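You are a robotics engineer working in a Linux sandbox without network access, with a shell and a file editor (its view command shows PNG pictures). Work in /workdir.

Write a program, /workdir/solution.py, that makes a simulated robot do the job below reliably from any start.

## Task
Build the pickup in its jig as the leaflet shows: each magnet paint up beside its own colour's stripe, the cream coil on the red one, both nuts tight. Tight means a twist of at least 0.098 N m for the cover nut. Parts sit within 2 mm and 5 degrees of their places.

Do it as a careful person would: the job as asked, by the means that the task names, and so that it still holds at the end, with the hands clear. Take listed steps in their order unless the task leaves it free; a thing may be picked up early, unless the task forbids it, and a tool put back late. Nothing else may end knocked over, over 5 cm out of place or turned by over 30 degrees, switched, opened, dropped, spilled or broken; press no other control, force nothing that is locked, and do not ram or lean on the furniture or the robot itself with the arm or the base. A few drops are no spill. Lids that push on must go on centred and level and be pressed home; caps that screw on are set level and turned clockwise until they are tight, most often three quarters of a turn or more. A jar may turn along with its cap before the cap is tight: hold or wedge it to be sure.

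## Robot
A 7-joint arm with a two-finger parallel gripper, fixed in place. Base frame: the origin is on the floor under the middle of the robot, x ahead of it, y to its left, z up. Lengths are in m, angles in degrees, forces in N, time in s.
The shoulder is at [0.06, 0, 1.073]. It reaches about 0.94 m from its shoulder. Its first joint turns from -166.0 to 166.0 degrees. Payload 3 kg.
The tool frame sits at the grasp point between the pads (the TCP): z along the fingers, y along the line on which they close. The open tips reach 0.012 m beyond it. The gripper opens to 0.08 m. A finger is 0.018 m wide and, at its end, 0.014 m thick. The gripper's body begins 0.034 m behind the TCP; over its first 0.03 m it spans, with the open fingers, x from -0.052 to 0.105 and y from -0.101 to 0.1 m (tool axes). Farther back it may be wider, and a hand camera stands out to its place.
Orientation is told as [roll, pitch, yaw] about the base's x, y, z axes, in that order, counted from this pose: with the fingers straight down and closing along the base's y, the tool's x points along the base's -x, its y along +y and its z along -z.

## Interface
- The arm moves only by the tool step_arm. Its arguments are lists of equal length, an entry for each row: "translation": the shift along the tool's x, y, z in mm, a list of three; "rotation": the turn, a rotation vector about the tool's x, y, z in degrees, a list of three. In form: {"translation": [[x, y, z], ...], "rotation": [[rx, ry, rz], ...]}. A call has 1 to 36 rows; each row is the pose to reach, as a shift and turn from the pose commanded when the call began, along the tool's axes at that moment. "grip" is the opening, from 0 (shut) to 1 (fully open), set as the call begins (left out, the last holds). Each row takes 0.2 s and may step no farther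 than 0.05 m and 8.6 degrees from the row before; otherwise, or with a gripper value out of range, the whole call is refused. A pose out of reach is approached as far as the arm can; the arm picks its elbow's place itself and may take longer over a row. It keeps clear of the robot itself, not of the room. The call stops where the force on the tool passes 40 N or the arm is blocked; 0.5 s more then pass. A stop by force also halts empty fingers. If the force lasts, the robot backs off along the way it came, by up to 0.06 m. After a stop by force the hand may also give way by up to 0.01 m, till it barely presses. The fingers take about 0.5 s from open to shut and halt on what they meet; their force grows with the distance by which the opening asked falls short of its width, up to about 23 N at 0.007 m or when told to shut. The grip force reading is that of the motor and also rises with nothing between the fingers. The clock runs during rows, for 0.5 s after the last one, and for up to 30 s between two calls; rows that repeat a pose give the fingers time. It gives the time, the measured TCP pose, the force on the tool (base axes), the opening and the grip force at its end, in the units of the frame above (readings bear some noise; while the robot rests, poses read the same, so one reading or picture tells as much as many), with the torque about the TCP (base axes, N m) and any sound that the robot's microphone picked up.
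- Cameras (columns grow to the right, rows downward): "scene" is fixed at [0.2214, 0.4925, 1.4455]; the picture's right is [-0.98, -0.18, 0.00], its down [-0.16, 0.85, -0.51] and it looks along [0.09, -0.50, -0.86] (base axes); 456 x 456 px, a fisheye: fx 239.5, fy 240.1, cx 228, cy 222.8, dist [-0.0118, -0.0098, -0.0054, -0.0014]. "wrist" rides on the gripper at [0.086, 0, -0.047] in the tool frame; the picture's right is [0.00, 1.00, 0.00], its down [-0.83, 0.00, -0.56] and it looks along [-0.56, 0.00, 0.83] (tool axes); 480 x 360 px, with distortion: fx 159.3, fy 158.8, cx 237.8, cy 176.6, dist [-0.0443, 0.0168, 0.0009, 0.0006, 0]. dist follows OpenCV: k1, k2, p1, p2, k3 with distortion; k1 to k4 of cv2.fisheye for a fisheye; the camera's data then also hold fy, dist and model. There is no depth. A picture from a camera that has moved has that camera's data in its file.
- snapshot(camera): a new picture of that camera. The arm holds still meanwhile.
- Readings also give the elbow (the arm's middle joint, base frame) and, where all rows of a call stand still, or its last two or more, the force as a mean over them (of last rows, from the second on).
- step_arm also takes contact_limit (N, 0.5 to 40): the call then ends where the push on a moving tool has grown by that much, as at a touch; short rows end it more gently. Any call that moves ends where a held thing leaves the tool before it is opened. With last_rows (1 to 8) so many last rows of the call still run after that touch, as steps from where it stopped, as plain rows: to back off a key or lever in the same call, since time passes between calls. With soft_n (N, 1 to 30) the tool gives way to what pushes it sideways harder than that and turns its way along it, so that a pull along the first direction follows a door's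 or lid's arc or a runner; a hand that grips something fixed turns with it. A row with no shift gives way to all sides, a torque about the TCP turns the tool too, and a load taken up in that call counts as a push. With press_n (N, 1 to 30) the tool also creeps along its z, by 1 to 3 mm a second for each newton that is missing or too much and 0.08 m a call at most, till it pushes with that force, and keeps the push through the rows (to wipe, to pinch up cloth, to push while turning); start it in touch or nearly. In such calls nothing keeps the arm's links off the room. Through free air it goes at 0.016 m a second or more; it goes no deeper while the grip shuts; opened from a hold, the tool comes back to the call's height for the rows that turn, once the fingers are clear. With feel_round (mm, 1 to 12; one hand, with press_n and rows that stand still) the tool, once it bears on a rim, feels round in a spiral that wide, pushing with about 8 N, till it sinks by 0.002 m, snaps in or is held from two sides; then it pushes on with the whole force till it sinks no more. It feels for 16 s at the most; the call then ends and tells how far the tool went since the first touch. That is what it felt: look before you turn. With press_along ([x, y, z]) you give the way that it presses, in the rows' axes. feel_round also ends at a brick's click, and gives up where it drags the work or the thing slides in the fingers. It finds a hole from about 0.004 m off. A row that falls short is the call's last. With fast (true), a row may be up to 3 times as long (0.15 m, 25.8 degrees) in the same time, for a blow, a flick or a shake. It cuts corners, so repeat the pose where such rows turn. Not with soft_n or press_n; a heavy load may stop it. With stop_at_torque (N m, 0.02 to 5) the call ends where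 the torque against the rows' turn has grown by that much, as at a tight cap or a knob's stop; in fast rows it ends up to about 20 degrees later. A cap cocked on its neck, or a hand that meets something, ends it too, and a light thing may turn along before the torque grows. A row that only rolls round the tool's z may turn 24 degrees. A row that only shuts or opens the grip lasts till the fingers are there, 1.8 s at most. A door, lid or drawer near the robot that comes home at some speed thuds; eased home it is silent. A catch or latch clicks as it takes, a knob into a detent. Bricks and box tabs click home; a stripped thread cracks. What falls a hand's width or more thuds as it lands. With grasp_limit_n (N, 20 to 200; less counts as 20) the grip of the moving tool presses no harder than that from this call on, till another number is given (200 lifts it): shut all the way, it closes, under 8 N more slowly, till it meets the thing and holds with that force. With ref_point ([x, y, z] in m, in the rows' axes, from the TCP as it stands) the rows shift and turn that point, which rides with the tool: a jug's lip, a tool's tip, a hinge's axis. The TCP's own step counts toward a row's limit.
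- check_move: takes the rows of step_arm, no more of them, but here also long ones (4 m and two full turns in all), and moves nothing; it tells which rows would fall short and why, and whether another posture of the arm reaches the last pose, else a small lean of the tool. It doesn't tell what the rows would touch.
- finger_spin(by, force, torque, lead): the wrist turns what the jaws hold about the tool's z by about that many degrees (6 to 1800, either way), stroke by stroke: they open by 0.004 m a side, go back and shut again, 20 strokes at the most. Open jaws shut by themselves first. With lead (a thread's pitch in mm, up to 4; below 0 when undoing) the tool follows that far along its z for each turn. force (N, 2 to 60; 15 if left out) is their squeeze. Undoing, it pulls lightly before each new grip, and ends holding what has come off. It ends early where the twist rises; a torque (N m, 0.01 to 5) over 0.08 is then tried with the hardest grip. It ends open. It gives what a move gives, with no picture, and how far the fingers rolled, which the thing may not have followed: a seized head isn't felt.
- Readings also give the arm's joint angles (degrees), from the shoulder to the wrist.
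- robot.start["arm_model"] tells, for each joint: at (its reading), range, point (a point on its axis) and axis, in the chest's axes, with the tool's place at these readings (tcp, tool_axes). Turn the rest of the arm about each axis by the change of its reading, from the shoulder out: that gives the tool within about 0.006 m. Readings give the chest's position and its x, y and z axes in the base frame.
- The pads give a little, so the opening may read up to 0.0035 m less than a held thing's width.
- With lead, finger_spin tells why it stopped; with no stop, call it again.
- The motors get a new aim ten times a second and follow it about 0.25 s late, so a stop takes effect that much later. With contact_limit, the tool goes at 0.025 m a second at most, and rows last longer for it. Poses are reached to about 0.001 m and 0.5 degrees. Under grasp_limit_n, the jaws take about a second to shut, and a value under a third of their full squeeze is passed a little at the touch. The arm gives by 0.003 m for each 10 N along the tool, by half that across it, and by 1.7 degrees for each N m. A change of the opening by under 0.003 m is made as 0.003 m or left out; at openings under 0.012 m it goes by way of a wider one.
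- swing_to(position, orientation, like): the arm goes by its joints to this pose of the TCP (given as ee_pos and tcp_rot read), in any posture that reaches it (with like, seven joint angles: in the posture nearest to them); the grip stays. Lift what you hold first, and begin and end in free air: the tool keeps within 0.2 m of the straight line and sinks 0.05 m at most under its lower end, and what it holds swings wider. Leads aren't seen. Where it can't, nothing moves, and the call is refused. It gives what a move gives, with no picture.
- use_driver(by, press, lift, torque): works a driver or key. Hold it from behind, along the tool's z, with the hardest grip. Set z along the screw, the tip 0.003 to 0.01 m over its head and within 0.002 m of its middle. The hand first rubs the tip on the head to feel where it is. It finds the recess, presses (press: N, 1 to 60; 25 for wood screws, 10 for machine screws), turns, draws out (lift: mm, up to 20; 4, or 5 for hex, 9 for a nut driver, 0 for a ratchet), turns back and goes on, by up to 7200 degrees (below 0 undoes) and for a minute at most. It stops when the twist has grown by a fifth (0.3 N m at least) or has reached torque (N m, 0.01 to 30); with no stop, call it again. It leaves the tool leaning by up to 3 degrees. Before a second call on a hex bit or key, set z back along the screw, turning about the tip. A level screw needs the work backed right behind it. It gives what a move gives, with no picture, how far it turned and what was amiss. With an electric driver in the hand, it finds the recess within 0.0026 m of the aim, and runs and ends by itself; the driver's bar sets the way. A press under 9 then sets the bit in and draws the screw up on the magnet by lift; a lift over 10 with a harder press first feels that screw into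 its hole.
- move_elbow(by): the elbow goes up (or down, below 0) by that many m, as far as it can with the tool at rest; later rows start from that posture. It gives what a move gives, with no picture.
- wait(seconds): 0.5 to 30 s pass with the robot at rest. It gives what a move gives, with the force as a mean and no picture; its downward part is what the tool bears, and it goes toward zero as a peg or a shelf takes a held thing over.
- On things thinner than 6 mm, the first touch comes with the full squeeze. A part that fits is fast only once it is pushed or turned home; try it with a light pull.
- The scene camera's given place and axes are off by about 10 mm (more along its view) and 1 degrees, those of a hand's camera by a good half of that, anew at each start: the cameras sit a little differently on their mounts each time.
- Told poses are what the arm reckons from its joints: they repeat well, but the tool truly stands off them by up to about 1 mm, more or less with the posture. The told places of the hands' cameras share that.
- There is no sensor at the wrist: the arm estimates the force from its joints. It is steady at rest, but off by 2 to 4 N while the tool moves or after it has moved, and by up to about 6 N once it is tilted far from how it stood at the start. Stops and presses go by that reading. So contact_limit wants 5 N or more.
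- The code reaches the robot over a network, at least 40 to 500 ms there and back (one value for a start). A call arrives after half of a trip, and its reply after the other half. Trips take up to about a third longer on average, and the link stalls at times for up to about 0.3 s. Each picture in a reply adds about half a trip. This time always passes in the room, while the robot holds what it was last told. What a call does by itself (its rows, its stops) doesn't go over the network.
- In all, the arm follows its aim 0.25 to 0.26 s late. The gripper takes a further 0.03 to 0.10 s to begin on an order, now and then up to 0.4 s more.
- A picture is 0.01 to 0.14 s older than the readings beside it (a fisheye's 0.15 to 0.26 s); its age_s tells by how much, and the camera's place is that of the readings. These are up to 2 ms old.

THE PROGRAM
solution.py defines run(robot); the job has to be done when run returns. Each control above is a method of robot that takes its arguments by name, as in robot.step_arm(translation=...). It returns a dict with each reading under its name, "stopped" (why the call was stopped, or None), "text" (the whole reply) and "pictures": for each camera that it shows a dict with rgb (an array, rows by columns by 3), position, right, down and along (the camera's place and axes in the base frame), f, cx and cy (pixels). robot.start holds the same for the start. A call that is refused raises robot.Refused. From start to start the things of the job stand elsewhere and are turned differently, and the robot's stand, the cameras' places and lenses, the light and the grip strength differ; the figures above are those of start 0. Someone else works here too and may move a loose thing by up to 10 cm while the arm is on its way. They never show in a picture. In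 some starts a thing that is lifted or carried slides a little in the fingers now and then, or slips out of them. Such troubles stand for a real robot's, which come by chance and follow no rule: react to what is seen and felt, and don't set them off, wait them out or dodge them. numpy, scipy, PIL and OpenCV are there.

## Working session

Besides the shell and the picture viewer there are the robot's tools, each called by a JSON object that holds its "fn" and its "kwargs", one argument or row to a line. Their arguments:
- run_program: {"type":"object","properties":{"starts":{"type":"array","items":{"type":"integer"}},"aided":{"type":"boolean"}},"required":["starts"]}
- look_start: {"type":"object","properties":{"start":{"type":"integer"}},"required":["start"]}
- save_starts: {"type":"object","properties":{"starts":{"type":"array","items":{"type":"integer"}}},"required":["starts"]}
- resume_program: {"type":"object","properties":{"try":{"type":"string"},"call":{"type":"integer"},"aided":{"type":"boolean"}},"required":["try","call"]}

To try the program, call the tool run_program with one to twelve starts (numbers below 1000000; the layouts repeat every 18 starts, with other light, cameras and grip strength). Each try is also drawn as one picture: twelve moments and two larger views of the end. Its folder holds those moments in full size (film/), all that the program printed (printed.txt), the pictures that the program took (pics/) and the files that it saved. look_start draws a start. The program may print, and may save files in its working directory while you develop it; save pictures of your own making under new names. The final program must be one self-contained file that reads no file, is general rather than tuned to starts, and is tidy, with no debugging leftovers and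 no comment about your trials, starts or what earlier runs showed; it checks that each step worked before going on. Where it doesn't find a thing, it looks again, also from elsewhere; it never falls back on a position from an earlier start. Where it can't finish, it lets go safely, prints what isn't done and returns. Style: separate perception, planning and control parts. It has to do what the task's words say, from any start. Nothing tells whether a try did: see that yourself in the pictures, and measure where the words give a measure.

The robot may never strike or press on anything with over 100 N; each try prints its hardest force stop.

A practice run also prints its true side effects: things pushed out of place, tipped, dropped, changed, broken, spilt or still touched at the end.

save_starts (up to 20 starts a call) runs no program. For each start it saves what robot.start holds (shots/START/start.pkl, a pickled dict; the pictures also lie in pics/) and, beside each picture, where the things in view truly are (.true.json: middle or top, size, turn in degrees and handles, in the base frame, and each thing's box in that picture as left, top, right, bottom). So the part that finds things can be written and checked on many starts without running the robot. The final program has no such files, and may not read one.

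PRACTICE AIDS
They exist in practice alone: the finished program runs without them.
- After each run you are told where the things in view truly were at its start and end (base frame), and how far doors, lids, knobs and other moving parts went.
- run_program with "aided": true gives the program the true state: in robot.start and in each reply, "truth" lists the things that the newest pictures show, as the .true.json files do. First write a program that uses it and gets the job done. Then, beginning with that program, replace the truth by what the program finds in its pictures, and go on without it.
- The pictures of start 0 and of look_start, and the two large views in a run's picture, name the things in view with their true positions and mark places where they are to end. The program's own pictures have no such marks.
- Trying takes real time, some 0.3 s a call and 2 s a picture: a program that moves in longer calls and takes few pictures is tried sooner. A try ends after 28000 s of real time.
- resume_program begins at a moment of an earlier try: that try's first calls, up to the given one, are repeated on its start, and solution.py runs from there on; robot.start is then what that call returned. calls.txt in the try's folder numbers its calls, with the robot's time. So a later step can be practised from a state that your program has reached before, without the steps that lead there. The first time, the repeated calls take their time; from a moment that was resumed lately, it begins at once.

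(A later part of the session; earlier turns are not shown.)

View /workdir/v/a.png

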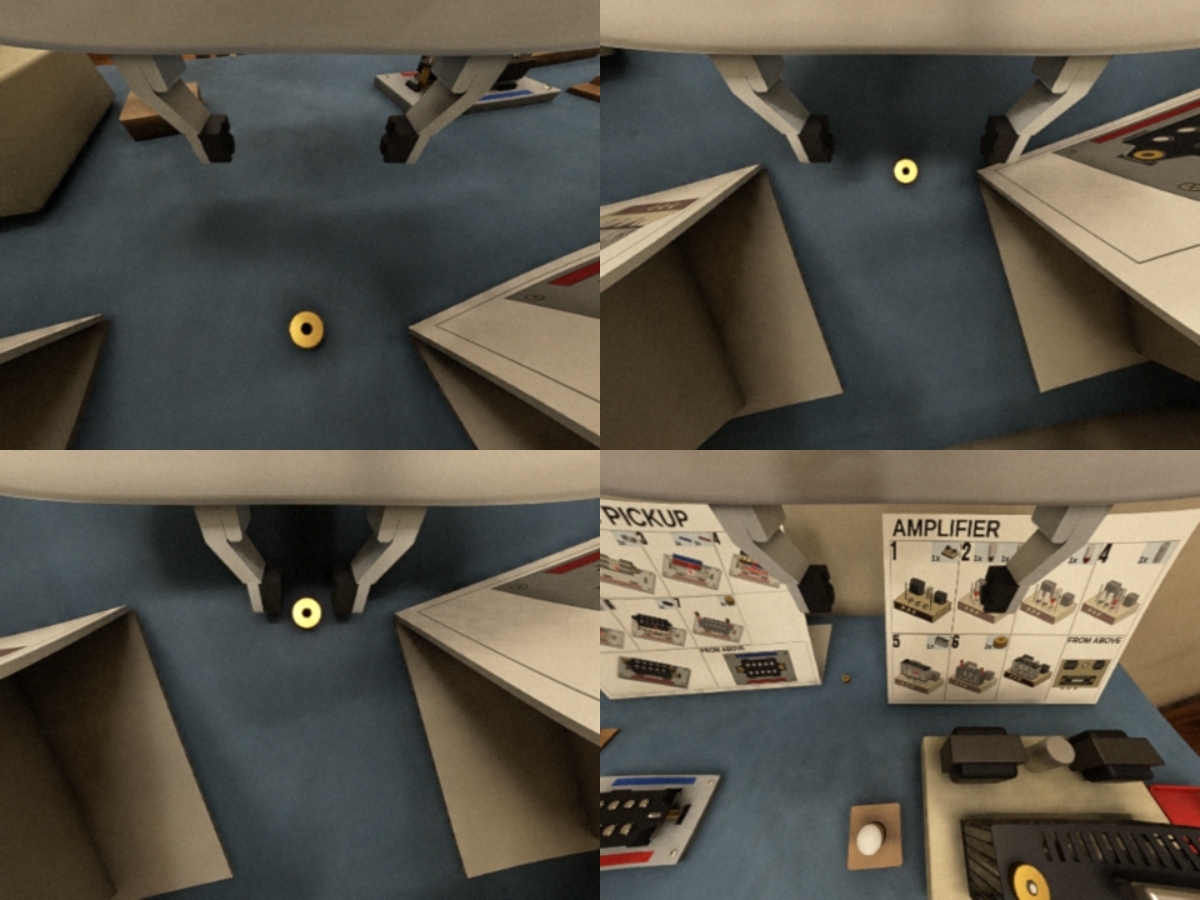

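```bash
cd /workdir && ls && wc -l src/*.py && cat bld.sh mk.sh && cat src/p7_plan.py
```

```text
at.py
base.py
bld.sh
cal.pkl
cal1.py
crop.py
data.py
dbg.py
dims.py
drop.py
e1.py
e2.py
e3.py
e4.py
ed.py
fk.py
fs.py
geo.py
lg.py
lib0.py
m.py
mk.sh
o0.txt
o1.txt
o57.txt
old
old_p5.py
pics
pics.bin
recal.py
res.py
runs
sheet.py
shots
solution.py
src
src_v1
src_v2
src_v3
src_v4
src_v5
start0
t1.py
t10.py
t11.py
t12.py
t13.py
t14.py
t15.py
t16.py
t17.py
t18.py
t19.py
t2.py
t20.py
t21.py
t22.py
t23.py
t24.py
t3.py
t30.py
t31.py
t32.py
t33.py
t34.py
t35.py
t36.py
t37.py
t38.py
t39.py
t4.py
t40.py
t41.py
t5.py
t50.py
t51.py
t52.py
t53.py
t54.py
t55.py
t56.py
t57.py
t58.py
t59.py
t6.py
t60.py
t61.py
t62.py
t63.py
t64.py
t65.py
t7.py
t8.py
t9.py
tr.sh
trace.txt
v
x1.npy
x3.npy
   107 src/p1_camera.py
   172 src/p2_view.py
   145 src/p3_edges.py
    88 src/p4_jig.py
   192 src/p5_parts.py
   224 src/p6_find.py
   230 src/p6_lost.py
   424 src/p7_plan.py
   198 src/p8_arm.py
   552 src/p9_job.py
    14 src/x_find.py
     1 src/x_mount.py
    18 src/x_nut.py
    93 src/x_phys.py
    39 src/x_survey.py
    28 src/x_t.py
    22 src/x_unhook.py
  2547 total
#!/bin/sh
cd /workdir; sh mk.sh; cat m.py dbg.py "$@" > solution.py
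#!/bin/sh
cd /workdir; cat src/p[0-9]_*.py > m.py
# ======================================================================================
# Planning: the leaflet's steps, and how the parts are held (mm)
# ======================================================================================

@dataclass(frozen=True, eq=False)
class Seat:
    """One part's place in the pickup, and the way in."""
    kind: Kind
    at: tuple        # in the jig's frame
    tip: float       # the fingertips over the part's underside
    hover: float     # the part over its place for the last look
    release: float   # the part over its place as the fingers open; a neighbour may keep them from going lower
    opening: float   # of the fingers as they let go


BUILD = [
    Seat(BASEPLATE, (0, 0, 0), 7, 9, -0.5, 64),
    Seat(RED_MAGNET, (0, -ROW_Y, 2), 1.5, 18, -0.5, 28),
    Seat(BLUE_MAGNET, (0, ROW_Y, 2), 2.5, 18, 4.3, 28),
    Seat(BLACK_COIL, (0, ROW_Y, 8), 7, 12, -0.5, 28),
    Seat(CREAM_COIL, (0, -ROW_Y, 8), 10.5, 18, 4.3, 28),
    *[Seat(POLE, (x, y, 8), 13, 23, 8, 15) for x in HOLE_XS for y in (ROW_Y, -ROW_Y)],
    Seat(COVER, (0, 0, 8.5), 7, 22, -1, 68),
    *[Seat(NUT, (x, 0, 25), 4, 16, 0, 26) for x in STUD_XS],
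]

NUT_TORQUE = 0.098    # N m, for a tight nut
NUT_PITCH = 0.7
NUT_TURNS = 6.6       # from the thread's start to the cover


@dataclass(frozen=True)
class Handling:
    width: float     # between the pads
    opening: float   # of the fingers on the way down
    tips: tuple      # heights of the fingertips over the underside, best first
    fitting: list    # places of the fingers (x, y, yaw) from which the part can go into its seat
    spare: list      # further ones, good for moving it


def along(*offsets):
    return [(x, 0, yaw) for x in offsets for yaw in (0, 180)]


def around(*offsets):
    return [(*(offset * heading(yaw))[:2], yaw) for offset in offsets for yaw in range(0, 360, 15)]


HANDLING = {
    BASEPLATE: Handling(52.6, 66, (7, 10.5), along(-26, 26), along(-38, 38)),
    **dict.fromkeys(MAGNETS, Handling(22, 31, (1.5,), along(0), along(-13, 13))),
    **dict.fromkeys(COILS, Handling(22.4, 33, (7, 10.5), along(0), along(-18, 18))),
    COVER: Handling(57.6, 70, (7, 13.4), along(0), along(-20, 20)),
    POLE: Handling(9.5, 21, (13,), around(0), around(-4, 4)),
    LYING_POLE: Handling(9.5, 19, (1.8,), [], along(0, -5, 5)),
    NUT: Handling(15, 26, (4,), around(0), around(-4, 4)),
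    REST: Handling(8, 20, (8,), [], list(product((-29, 29), (-46, -30, 0, 30, 46), (90, 270)))),
}

# A lying pole is taken with the tool leaning one way and stood up with it leaning the other.
SCOOP_LEAN, STAND_LEAN = 40, -50
SCOOP_AT = np.array([7.8, 0.0, 16.4]) * MM


# ======================================================================================
# Planning: reach and room
# ======================================================================================

def wrist_turn(tool):
    """The tool's heading from the line out of the shoulder, unwrapped as the wrist's range has it."""
    return wrap(tool.yaw - bearing(tool.p - SHOULDER) - 45) + 45


def reach_left(tool):
    """How much farther the arm could stretch with the tool at this pose."""
    wrist, axis = tool.p - SHOULDER, tool.R[:, 2]
    return 0.719 - np.hypot(wrist @ axis - 0.207, np.linalg.norm(np.cross(wrist, axis)) - 0.088)


def strain(tool):
    """The cost of a pose to the arm; infinite where it can't be taken."""
    if reach_left(tool) < 4 * MM or not -108 < wrist_turn(tool) < 198:
        return np.inf
    return 0.3 * ((wrist_turn(tool) - 45) / 150) ** 2 + np.exp(-reach_left(tool) / (8 * MM))


def reachable(tool, spare=3 * MM):
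    """The pose, drawn in towards the shoulder as far as the arm needs."""
    while reach_left(tool) < spare:
        tool = tool.shifted(MM * (SHOULDER - tool.p) / np.linalg.norm(SHOULDER - tool.p))
    return tool


def line(start, end, step=0.03):
    """Poses from just after `start` to `end`, each within a row's limits of the one before."""
    count = int(np.ceil(max(np.linalg.norm(end.p - start.p) / step, start.angle_to(end) / 8.2, 1e-6)))
    return [start.towards(end, k / count) for k in range(1, count + 1)]


def riders(rest, things):
    """The magnets that lie on the rest."""
    return [thing for thing in things if thing.kind in MAGNETS and flat_distance(thing.pose.p, rest.pose.p) < 0.06]


def centred(pose, kind):
    """A part's pose in the tool's frame, once the pads have squared it between them."""
    middle, axes = pose.at(kind.half[2] * UP), pose.R
    if not kind.round:
        axes = Rotation.align_vectors([[0, np.sign(axes[1, 1]), 0]], [axes[:, 1]])[0].as_matrix() @ axes
    return Pose(middle * (1, 0, 1) - axes @ (kind.half[2] * UP), axes)


class Hand:
    """The room that the hand takes: its body, the fingers' sweep from `width` to `opening` (mm), and its load."""

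    def __init__(self, opening, width=None, load=None):
        inner, outer = (opening if width is None else width) / 2, opening / 2
        boxes = [((-35, -105, -250), (35, 105, -31)), ((-55, -53, -250), (108, 53, -31))]
        for side, (half, thickness, end) in product((-1, 1), ((9, 14, TIP / MM), (10, 19, 2), (12, 28, -8))):
            low, high = sorted((side * inner, side * (outer + thickness)))
            boxes.append(((-half, low, -250), (half, high, end)))
        self.low, self.high = np.array(boxes, float).transpose(1, 0, 2) * MM
        self.corners = np.array([corner for box in zip(self.low, self.high) for corner in product(*zip(*box))])
        self.tips = self.corners[self.corners[:, 2] > TIP - MM]
        self.load = load

    def gaps(self, tool, points):
        """The distance from each box to the nearest of the points."""
        local = tool.local(points)[:, None]
        gaps = np.linalg.norm(local - np.clip(local, self.low, self.high), axis=2).min(0, initial=1.0)
        if self.load:
            local = (tool @ self.load.pose).local(points)
            far = np.array([self.load.kind.size[0] / 2, self.load.kind.size[1] / 2, 250]) * MM
            beyond = local - np.clip(local, far * (-1, -1, 0), far)
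            gaps = np.append(gaps, np.linalg.norm(beyond, axis=1).min(initial=1.0))
        return gaps


class Planner:
    """Chooses grasps, viewpoints, free spots and routes on a surveyed bench."""

    def __init__(self, survey, snags):
        self.survey, self.snags = survey, snags
        self.bench = survey.sheet.frame

    def obstacles(self, but=(), near=None):
        points = np.vstack([self.survey.clutter] + [thing.pose.at(thing.kind.tops)
                                                    for thing in self.survey.things if thing not in but])
        return points if near is None else points[np.linalg.norm((points - near)[:, :2], axis=1) < 0.3]

    def crowding(self, tool, hand, points, least=1 * MM):
        """The cost of the hand's nearness to the points; infinite within `least` of them or of the bench."""
        corners = tool.at(hand.corners)
        if (corners[self.survey.depth(corners) > 0, 2] < BENCH_Z + least).any():
            return np.inf
        if hand.load:
            corners = np.vstack([corners, (tool @ hand.load.pose).at(hand.load.kind.tops[::7] * (1, 1, 0))])
        near = ((points > corners.min(0) - 0.015) & (points < corners.max(0) + 0.015)).all(1)
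        gaps = hand.gaps(tool, points[near])
        return np.exp(-gaps / (3 * MM)).sum() if gaps.min() >= least else np.inf

    def toil(self, tool):
        """The cost of a pose to the arm, and of its likeness to those that went wrong."""
        alike = sum(flat_distance(tool.p, snag.p) < 0.02 and tool.angle_to(snag) < 20 for snag in self.snags)
        return strain(tool) + 2 * alike

    def cheapest(self, options, hand, points, least=1 * MM):
        """The best tool pose of options [(cost, pose)], or None."""
        best, best_cost = None, np.inf
        options = [(cost + self.toil(tool), tool) for cost, tool in options]
        for cost, tool in sorted(options, key=lambda option: option[0]):
            if cost < best_cost and (cost := cost + self.crowding(tool, hand, points, least)) < best_cost:
                best, best_cost = tool, cost
        return best

    def best_grasp(self, thing, options, but=()):
        """The best of the options, as the tool's pose in the thing's frame; None if there is no room or reach."""
        handling = HANDLING[thing.kind]
        tool = self.cheapest([(cost, thing.pose @ grasp) for cost, grasp in options],
                             Hand(handling.opening, handling.width), self.obstacles([thing, *but], thing.pose.p))
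        return tool and thing.pose.inverse() @ tool

    @staticmethod
    def grasp_at(handle, tip, pitch=0.0, roll=0.0):
        x, y, yaw = handle
        axes = turn("z", yaw) @ FINGERS_DOWN @ turn("yx", (pitch, roll))
        return Pose(np.array([x, y, tip]) * MM - TIP * axes[:, 2], axes)

    def fitting_grasp(self, thing, seat, place):
        """A level grasp from which the thing can go straight to its place."""
        grasps = [self.grasp_at(handle, seat.tip) for handle in HANDLING[thing.kind].fitting]
        return self.best_grasp(thing, [(strain(self.tool_at(place, seat.kind, grasp)), grasp) for grasp in grasps])

    def any_grasp(self, thing, but=(), bound_for=None):
        """A grasp that is good for moving the thing, if possible all the way to a pose; the tool leans if it must."""
        handling = HANDLING[thing.kind]
        rolls = (0, -6, 6, -12, 12) if thing.kind in MAGNETS else (0,)
        handles, options = handling.fitting + handling.spare, []
        for handle, tip, pitch, roll in product(handles, handling.tips, range(-30, 43, 6), rolls):
            cost = 0.3 * (handle in handling.spare) + (tip != handling.tips[0]) + abs(pitch) / 15 + abs(roll) / 6
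            tip = max(tip, 1.8 + 9 * abs(np.sin(np.radians(pitch))) * (thing.kind not in MAGNETS))
            grasp = self.grasp_at(handle, tip, pitch, roll)
            if thing.kind.round:    # the pads have to reach well down its middle line, or it slips out from under them
                cost += 8 * MM / max(TIP - grasp.local(2 * thing.kind.half[2] * UP)[2], 0.1 * MM)
            if bound_for:
                cost += min(strain(bound_for @ grasp), 5)
            options.append((cost, grasp))
        return self.best_grasp(thing, options, but)

    def scoop(self, pole):
        """The leaning grasp from which a lying pole can be stood up."""
        grasp = Pose.tool(SCOOP_AT, 0, SCOOP_LEAN)
        return self.best_grasp(pole, [(0, Pose.level([0, 0, 0], yaw) @ grasp) for yaw in (0, 180)])

    def blocker(self, thing):
        """A loose part without which the thing could be grasped."""
        near = [other for other in self.survey.loose if other is not thing and other.kind is not REST
                and flat_distance(other.pose.p, thing.pose.p) < 0.15]
        near.sort(key=lambda other: flat_distance(other.pose.p, thing.pose.p))
        return near[0] if near and self.any_grasp(thing, but=near) else None

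    def tool_at(self, place, kind, grasp):
        """The tool's pose that puts a part, so grasped, in its place."""
        if kind.round:
            turns = [self.bench.yaw + 180 - (place @ grasp).yaw]
        else:
            turns = [0] if kind in COILS else [0, 180]
        return min((place @ Pose.level([0, 0, 0], yaw) @ grasp for yaw in turns), key=strain)

    def viewpoint(self, thing, yaw):
        """A tool pose from which the camera looks down on the thing from close by."""
        top, options = thing.pose.at_height(thing.top).p, []
        for spin, ahead, height, lean in product(range(-180, 180, 30), np.arange(-0.1, 0.12, 0.03),
                                                 (0.045, 0.07, 0.1, 0.14), (0, 35)):
            tool = Pose.tool(top + ahead * heading(yaw + spin) + height * UP, yaw + spin, lean)
            _, down, away = (tool @ Pose(CAMERA_AT, CAMERA_AXES)).local(top)
            if -0.8 < down / away < 0.6:
                options.append((abs(spin) / 120 + 20 * abs(0.05 - ahead) + 15 * height + lean / 35, tool))
        return self.cheapest(options, Hand(FULL_GAP / MM), self.obstacles(near=top), least=10 * MM)

    def overlook(self, place, yaw, lowest):
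        """A tool pose with the camera over a place and looking nearly straight down."""
        options = []
        for spin, height in product(range(-180, 180, 30), lowest + np.array([0, 0.02, 0.05, 0.1])):
            tool = Pose.tool(np.zeros(3), yaw + spin, 25)
            options.append((abs(spin) / 120 + 40 * height, tool.shifted(place + height * UP - tool.at(CAMERA_AT))))
        return self.cheapest(options, Hand(FULL_GAP / MM), self.obstacles(near=place), least=10 * MM)

    def probe(self, thing):
        """The tool's pose with the shut fingertips on the middle of a thing."""
        tool = Pose.tool(thing.pose.p, self.bench.yaw + 180)
        points = np.vstack([self.obstacles(near=tool.p), thing.pose.at(thing.kind.tops)])
        under = points[(np.abs(tool.local(points))[:, :2] < (9 * MM, 14 * MM)).all(1)]
        return tool.at_height(under[:, 2].max() + TIP)

    def above(self, tool, hand, least):
        """The tool lifted by `least`, or by as much more as the hand needs to be clear."""
        points = self.obstacles(near=tool.p)
        poses = [tool.lifted(by) for by in np.arange(least, 0.3, 0.004)]
        return next((pose for pose in poses if self.crowding(pose, hand, points, 5 * MM) < np.inf), poses[-1])

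    def free_spots(self, kind, near):
        """Poses on the bare bench with room round a part, the handiest first."""
        tree = KDTree(self.obstacles()[:, :2])
        rim = kind.tops[::max(1, len(kind.tops) // 60)]
        spots = []
        for x, y, yaw in product(np.arange(-0.36, 0.34, 0.015), np.arange(-0.21, 0.12, 0.015), range(0, 360, 90)):
            spot = self.bench @ Pose.level([x, y, 0], yaw)
            if self.survey.depth(spot.p) > 0.04 and flat_distance(spot.p, SHOULDER) < 0.74:
                room = tree.query(spot.at(rim)[:, :2], distance_upper_bound=0.05)[0].min()
                if room > 0.015:
                    spots.append((flat_distance(spot.p, near) - 15 * min(room, 0.045), spot))
        return [spot for _, spot in sorted(spots, key=lambda entry: entry[0])]

    def put_down(self, load, near, suits=lambda thing: True):
        """The tool's pose that sets the load down where it has room, and if possible where it `suits` what follows."""
        handling, points, grasp = HANDLING[load.kind], self.obstacles(), load.pose.inverse()
        hand, fallback = Hand(handling.opening, handling.width), None
        for spot in self.free_spots(load.kind, near)[:200]:
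            tool = spot @ grasp
            tool = tool.lifted(max(0.0, BENCH_Z + 1.2 * MM - tool.at(hand.tips)[:, 2].min()))
            if strain(tool) < 0.4 and self.crowding(tool.lifted(0.012), hand, points, 6 * MM) < np.inf:
                if suits(Thing(load.kind, spot)):
                    return tool
                fallback = fallback or tool
        return fallback

    def stand_up(self, load, near):
        """The tool's pose that stands a scooped pole by the front edge, with the camera hanging over that edge."""
        front, options = self.survey.sheet.y[self.survey.front], []
        for x in np.arange(-0.4, 0.36, 0.02):
            tool = Pose.tool(np.zeros(3), self.bench.yaw + 90, STAND_LEAN)
            foot = (tool @ load.pose).at(np.array([(-10, 0, 4.75), (10, 0, 4.75)]) * MM)
            tool = tool.shifted(self.bench.at([x, front + 0.048, 0]) - foot[foot[:, 2].argmin()])
            options.append((flat_distance(tool.p, near) + 10 * max(0.0, 0.5 - flat_distance(tool.p, SHOULDER)), tool))
        return self.cheapest(options, Hand(40, 0), self.obstacles(), least=1 * MM)

    def slide(self, rest):
        """Where the rest can be slid to bring its magnets nearer."""
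        tree = KDTree(self.obstacles([rest, *riders(rest, self.survey.loose)])[:, :2])
        for distance, veer in product((0.065, 0.05, 0.035), (0, -20, 20, -40, 40)):
            shift = distance * heading(bearing(SHOULDER - rest.pose.p) + veer)
            swept = np.vstack([rest.pose.at(REST.tops) + share * shift for share in (0.5, 1)])
            if tree.query(swept[:, :2])[0].min() > 5 * MM:
                return rest.pose.shifted(shift)
        return None

    def rough_grasp(self, fallen, tipping=False):
        """A grasp on a fallen part: the tool's pose, and the part's width and the fingers' opening (mm).

        For tipping a nut, the tool leans so that it can swing the nut's top upwards.
        """
        kind, points, options = fallen.kind, self.obstacles(near=fallen.middle.p), []
        step = {"upright": 30, "sideways": 90}.get(fallen.lie, 180) if kind.round else 180
        spins = (180,) if tipping and step == 90 else range(0, 360, step)
        leans = (-30, -24, -18) if tipping else (0, -18, 18, 36)
        offsets = (0, -5, 5) if kind.small else (-28, 28, -38, 38) if kind is BASEPLATE else (0, -14, 14, -28, 28)
        for spin, along in product(spins, offsets):
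            frame = Pose.level(fallen.middle.p, fallen.yaw + spin) @ Pose.level([along * MM, 0, 0])
            x, y, z = frame.local(fallen.skin).T / MM
            y, z = y[np.abs(x) < 9], z[np.abs(x) < 9]
            width, flank = np.ptp(y), min(z[y < y.min() + 0.5].max(), z[y > y.max() - 0.5].max())
            for depth, play, lean in product((7, 4.5, 2.8), (12, 7, 4), leans):
                tool = Pose.tool(frame.at(np.array([0, y.min() + width / 2, flank - depth]) * MM), frame.yaw, lean)
                lowest = BENCH_Z + (1.5 + 9 * abs(tool.R[2, 0])) * MM
                tool = tool.at_height(max(tool.p[2], lowest)).shifted(-TIP * tool.R[:, 2])
                cost = (abs(along) * MM / kind.half[0] + 3 / depth + 10 / play + abs(lean - leans[0]) / 15
                        + 2 * (step == 90 and spin % 180 > 0))
                options.append((cost + self.toil(tool), tool, width, width + play))
        for cost, tool, width, opening in sorted(options, key=lambda option: option[0]):
            if opening * MM < FULL_GAP and cost < np.inf and self.crowding(tool, Hand(opening, width), points) < np.inf:
                return tool, width, opening
        return None

    @staticmethod
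    def rough_load(fallen, tool, tipping):
        """What stands for a roughly held part when it is set down: its flattest way, unless it is to tip over."""
        body = tool.local(fallen.skin)
        tips = np.array([(x, 0, TIP + MM) for x in (-9 * MM, 9 * MM)])
        leans = [SCOOP_LEAN] if tipping else range(-15, SCOOP_LEAN, 5)
        held = min((Pose.tool(np.zeros(3), 0, lean) for lean in leans),
                   key=lambda pose: np.ptp(pose.at(body)[:, 2]) + 0.02 * MM * pose.tilt)
        foot = np.r_[held.at(body.mean(0))[:2], held.at(np.vstack([body, tips]))[:, 2].min()]
        return Thing(fallen.kind, held.shifted(-foot).inverse())

    def way_out(self, fallen):
        """The shift that best draws a fallen part clear of its neighbours and to where it can be grasped."""
        skin, points = fallen.skin, self.obstacles()
        barriers = KDTree(points[(points[:, 2] <= BENCH_Z) | (points[:, 2] > skin[:, 2].min() + 2 * MM), :2])
        inward = heading(bearing(self.bench.at([0, -0.1, 0]) - fallen.middle.p))

        def merit(way):
            swept = np.vstack([skin + by * way for by in (0.01, 0.02, 0.03)])
            room = np.minimum(barriers.query(swept[:, :2])[0] / 0.015, 1).mean()
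            freed = self.rough_grasp(Fallen(fallen.kind, fallen.middle.shifted(0.03 * way))) is not None
            return room + 0.2 * freed + 0.15 * way @ inward + 0.1 * abs(way @ heading(fallen.yaw))

        return 0.03 * max((heading(fallen.yaw + spin) for spin in range(0, 360, 30)), key=merit)

    def drag(self, fallen, shift):
        """The tool's pose with the shut fingertips on a fallen part, from which they can draw it along."""
        skin, options = fallen.skin, []
        for yaw, lean, ahead, aside in product(range(0, 360, 30), (0, -12, 12, -24, 24), (0, -5, 5), (0, -9, 9)):
            tips = Pose.level(fallen.middle.p, yaw) @ Pose.level([ahead * MM, aside * MM, 0])
            x, y, z = tips.local(skin).T
            height = (z + x * np.tan(np.radians(lean)))[(np.abs(x) < 9 * MM) & (np.abs(y) < 14 * MM)].max()
            tool = Pose.tool(tips.p + height * UP, yaw, lean)
            options.append(((abs(ahead) + abs(aside) + abs(lean)) / 10 + strain(tool.shifted(shift)),
                            tool.shifted(-TIP * tool.R[:, 2])))
        points = np.vstack([self.obstacles(near=fallen.middle.p), self.survey.clutter - shift])
        return self.cheapest(options, Hand(0), points, 0.5 * MM)

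    def can_fall(self, kind, foot):
        """Whether there is bare bench for a part to fall flat at this pose."""
        flat = foot.at(kind.tops)
        return self.survey.depth(flat).min() > 0.012 and KDTree(flat[:, :2]).query(
            self.obstacles(near=foot.p)[:, :2])[0].min(initial=1) > 5 * MM

    def can_pass(self, poses, hand):
        points = self.obstacles(near=poses[0].p)
        return all(self.toil(pose) < 1.5 and self.crowding(pose, hand, points) < np.inf for pose in poses)

    def topple(self, fallen):
        """The shut fingertips' way that pushes a part off its edge, a magnet onto its bare side; None without room."""
        _, height, thickness = 2 * fallen.kind.half
        rise = np.hypot(height, thickness) - height
        foot, yaw = fallen.middle.at_height(BENCH_Z).p, bearing(-fallen.middle.R[:, 2])
        for way, spin in product((yaw,) if fallen.kind in MAGNETS else (yaw, yaw + 180), (0, 180)):
            touch = foot - (thickness / 2 + 9 * MM) * heading(way) + (height - 4 * MM + TIP) * UP
            keys = [Pose.tool(touch + ahead * heading(way) + up * UP, way + spin)
                    for ahead, up in ((-5 * MM, 0), (0, 0), (0.6 * thickness, rise), (thickness + 9 * MM, rise))]
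            flat = Pose.level(foot + (thickness + height) / 2 * heading(way), way + 90)
            if self.can_fall(fallen.kind, flat) and self.can_pass(keys, Hand(0)):
                return keys[:1] + [pose for start, end in zip(keys, keys[1:]) for pose in line(start, end, 2.5 * MM)]
        return None

    def somersault(self, fallen):
        """The tool's way that takes a magnet by one end and stands it past upright on the other; None without room."""
        length, grasp = 2 * fallen.kind.half[0], self.grasp_at((86, 0, 180), 2.7, -8)
        for yaw in (fallen.yaw, fallen.yaw + 180):
            foot = Pose.level(fallen.middle.p - length / 2 * heading(yaw), yaw).at_height(BENCH_Z)
            poses = [foot @ Pose(angle / 50 * MM * UP, turn("y", -angle)) @ grasp for angle in np.linspace(0, 100, 26)]
            # The wrist bends only so far back, so the magnet has to fall across the arm's line.
            sideways = -0.6 < heading(yaw) @ heading(bearing(foot.p - SHOULDER)) < 0.3
            flat = foot @ Pose.level([-0.6 * length, 0, 0])
            if sideways and self.can_fall(fallen.kind, flat) and self.can_pass(poses, Hand(31, 22)):
                return poses
        return None

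    def route(self, start, end, hand):
        """The lowest way between two poses that keeps clear of everything; None if there is none."""
        spin = wrist_turn(end) - wrist_turn(start) + wrap(bearing(end.p - SHOULDER) - bearing(start.p - SHOULDER))
        unspun = Pose(end.p, turn("z", -spin) @ end.R)
        count = int(np.ceil(max(np.linalg.norm(end.p - start.p) / 0.015, (abs(spin) + start.angle_to(unspun)) / 4, 1)))
        shares, points = np.linspace(0, 1, count + 1), self.obstacles()
        axes = [turn("z", spin * share) @ start.towards(unspun, share).R for share in shares]
        for height in np.arange(min(start.p[2], end.p[2]), BENCH_Z + 0.4, 0.008):
            first, last = (pose.at_height(max(height, pose.p[2])) for pose in (start, end))
            way = [reachable(Pose(first.towards(last, share).p, R)) for share, R in zip(shares, axes)]
            if all(self.crowding(pose, hand, points, 10 * MM) < np.inf for pose in way):
                return line(start, first) + way[:-1:2] + [last] + line(last, end)
        return None
```

```bash
cd /workdir && cat t65.py && cat lg.py
```

```text
from lg import *
r=Run(38,1053); S=survey_of(r,300); P=Planner(S,[])
t=Thing(NUT,Pose.level([0.7295,0.547,BENCH_Z])); S.things=S.things[:1]+[t]
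orig=P.best_grasp
def bg(thing,options,but=()):
    h=Hand(26,15); pts=P.obstacles([thing],thing.pose.p); out=[]
    for c,g in options:
        tool=thing.pose@g; s=strain(tool)
        if s<np.inf: out.append((c+s,c,s,P.crowding(tool,h,pts),(g.at([0,0,TIP])*1000).round(1),round(g.tilt),round(g.yaw),round((TIP-g.local(2*NUT.half[2]*UP)[2])*1000,1),round(1000*reach_left(tool))))
    out.sort(key=lambda o:o[0])
    for o in out[:6]: print(*[round(x,2) if isinstance(x,float) else x for x in o])
    print()
    out.sort(key=lambda o:o[0]+o[3])
    for o in out[:6]: print(*[round(x,2) if isinstance(x,float) else x for x in o])
P.best_grasp=bg; P.any_grasp(t)
ims=[cv2.resize(r.view(i).rgb.astype(np.uint8)[::-1,::-1],(600,450)) for i in (303,304,305,320)]
sheet(ims,2); print([ (r.log[i]['tag'],round(r.view(i).tool.tilt),round(r.view(i).tool.yaw),(r.view(i).tool.at([0,0,TIP])*1000).round(1)) for i in (304,305)])
import pickle,glob,sys,time
import numpy as np, cv2
from PIL import Image
import m
from m import *
np.set_printoptions(suppress=True,precision=3,linewidth=200)
KINDS={k.name:k for k in vars(m).values() if isinstance(k,Kind)}
NAME={BASEPLATE:'baseplate',RED_MAGNET:'red magnet',BLUE_MAGNET:'blue magnet',CREAM_COIL:'cream coil',BLACK_COIL:'black coil',COVER:'pickup cover',REST:'magnet rest',HOLDER:'pole holder',NUT:'cover nut',POLE:'pole piece',LYING_POLE:'pole piece'}
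class Run:
    def __init__(s,n,start=None):
        s.dir=sorted(glob.glob(f'/workdir/runs/{n:03d}_start{"*" if start is None else start}'))[0] if isinstance(n,int) else n
        s.log,s.ev=pickle.load(open(s.dir+'/log.pkl','rb'))
        j=[e for e in s.ev if e[0]=='jig']
        s.mount,s.jig=(j[-1][1],Pose.level(j[-1][2],j[-1][3])) if j else (np.zeros(7),None)
        s.raw=M=np.r_[s.mount,0,0,0]; s.mount=Mount(CAMERA_AT+M[7:10],Pose(M[:3],Rotation.from_rotvec(M[3:6]).as_matrix()),M[6])
    def view(s,i):
        p=dict(s.log[i])
        if isinstance(p['rgb'],tuple): p['rgb']=np.fromfile(s.dir+'/pics.bin',np.uint8,p['rgb'][1],offset=p['rgb'][0])
        p['rgb']=cv2.imdecode(p['rgb'],1)
        return View(p,s.mount,p['gap']) if p['model']!='fisheye' else View(p)
    def load(s,i):
        l=s.log[i]['load']; return l and Thing(KINDS[l[0]],Pose(l[1],l[2]))
    def seen(s):
        for e in s.ev:
            if e[0]=='seen': yield dict(i=e[1]-1,n=e[2],kind=KINDS[e[3]],before=Pose(e[4],e[5]),pose=Pose(e[6],e[7]),shown=e[8],tag=e[9],truth=e[10])
def crop(view,p,half=24,zoom=6,marks=(),gain=1.0,label=None):
    c=np.round(view.project(np.array(p))).astype(int)
    M=np.array([[zoom,0,zoom*(half-c[0])+zoom/2-.5],[0,zoom,zoom*(half-c[1])+zoom/2-.5]],float)
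    im=cv2.warpAffine(np.clip(view.rgb*gain,0,255).astype(np.uint8),M,(2*half*zoom,)*2,flags=cv2.INTER_CUBIC)
    for pts,col in marks:
        for q in view.project(np.array(pts)).reshape(-1,2): cv2.circle(im,tuple(np.round(M[:,:2]@q+M[:,2]).astype(int)),1,col,-1)
    im=np.ascontiguousarray(im[::-1,::-1])
    if label is not None: cv2.putText(im,str(label),(3,14),0,0.45,(255,255,0),1)
    return im
def sheet(ims,cols,path='/workdir/v/a.png'):
    ims=list(ims)
    while len(ims)%cols: ims.append(ims[0]*0)
    Image.fromarray(np.vstack([np.hstack(ims[i:i+cols]) for i in range(0,len(ims),cols)])).save(path)
def survey_of(r,i,built=()):
    e=[e for e in r.ev if e[0]=='survey' and e[1]<=i+1][-1]
    S=Survey.__new__(Survey); S.sheet=Sheet(bench_frame(r.jig),0.51,0.30,1.5*MM); S.ground,S.front=e[2],e[3]
    S.things=[Thing(KINDS[n],Pose(p,R),b) for n,p,R,b in e[4]]
    S.built=[t for t in S.things if t.kind is not JIG and t.belief==1 and flat_distance(t.pose.p,r.jig.p)<0.07]
    return S
```

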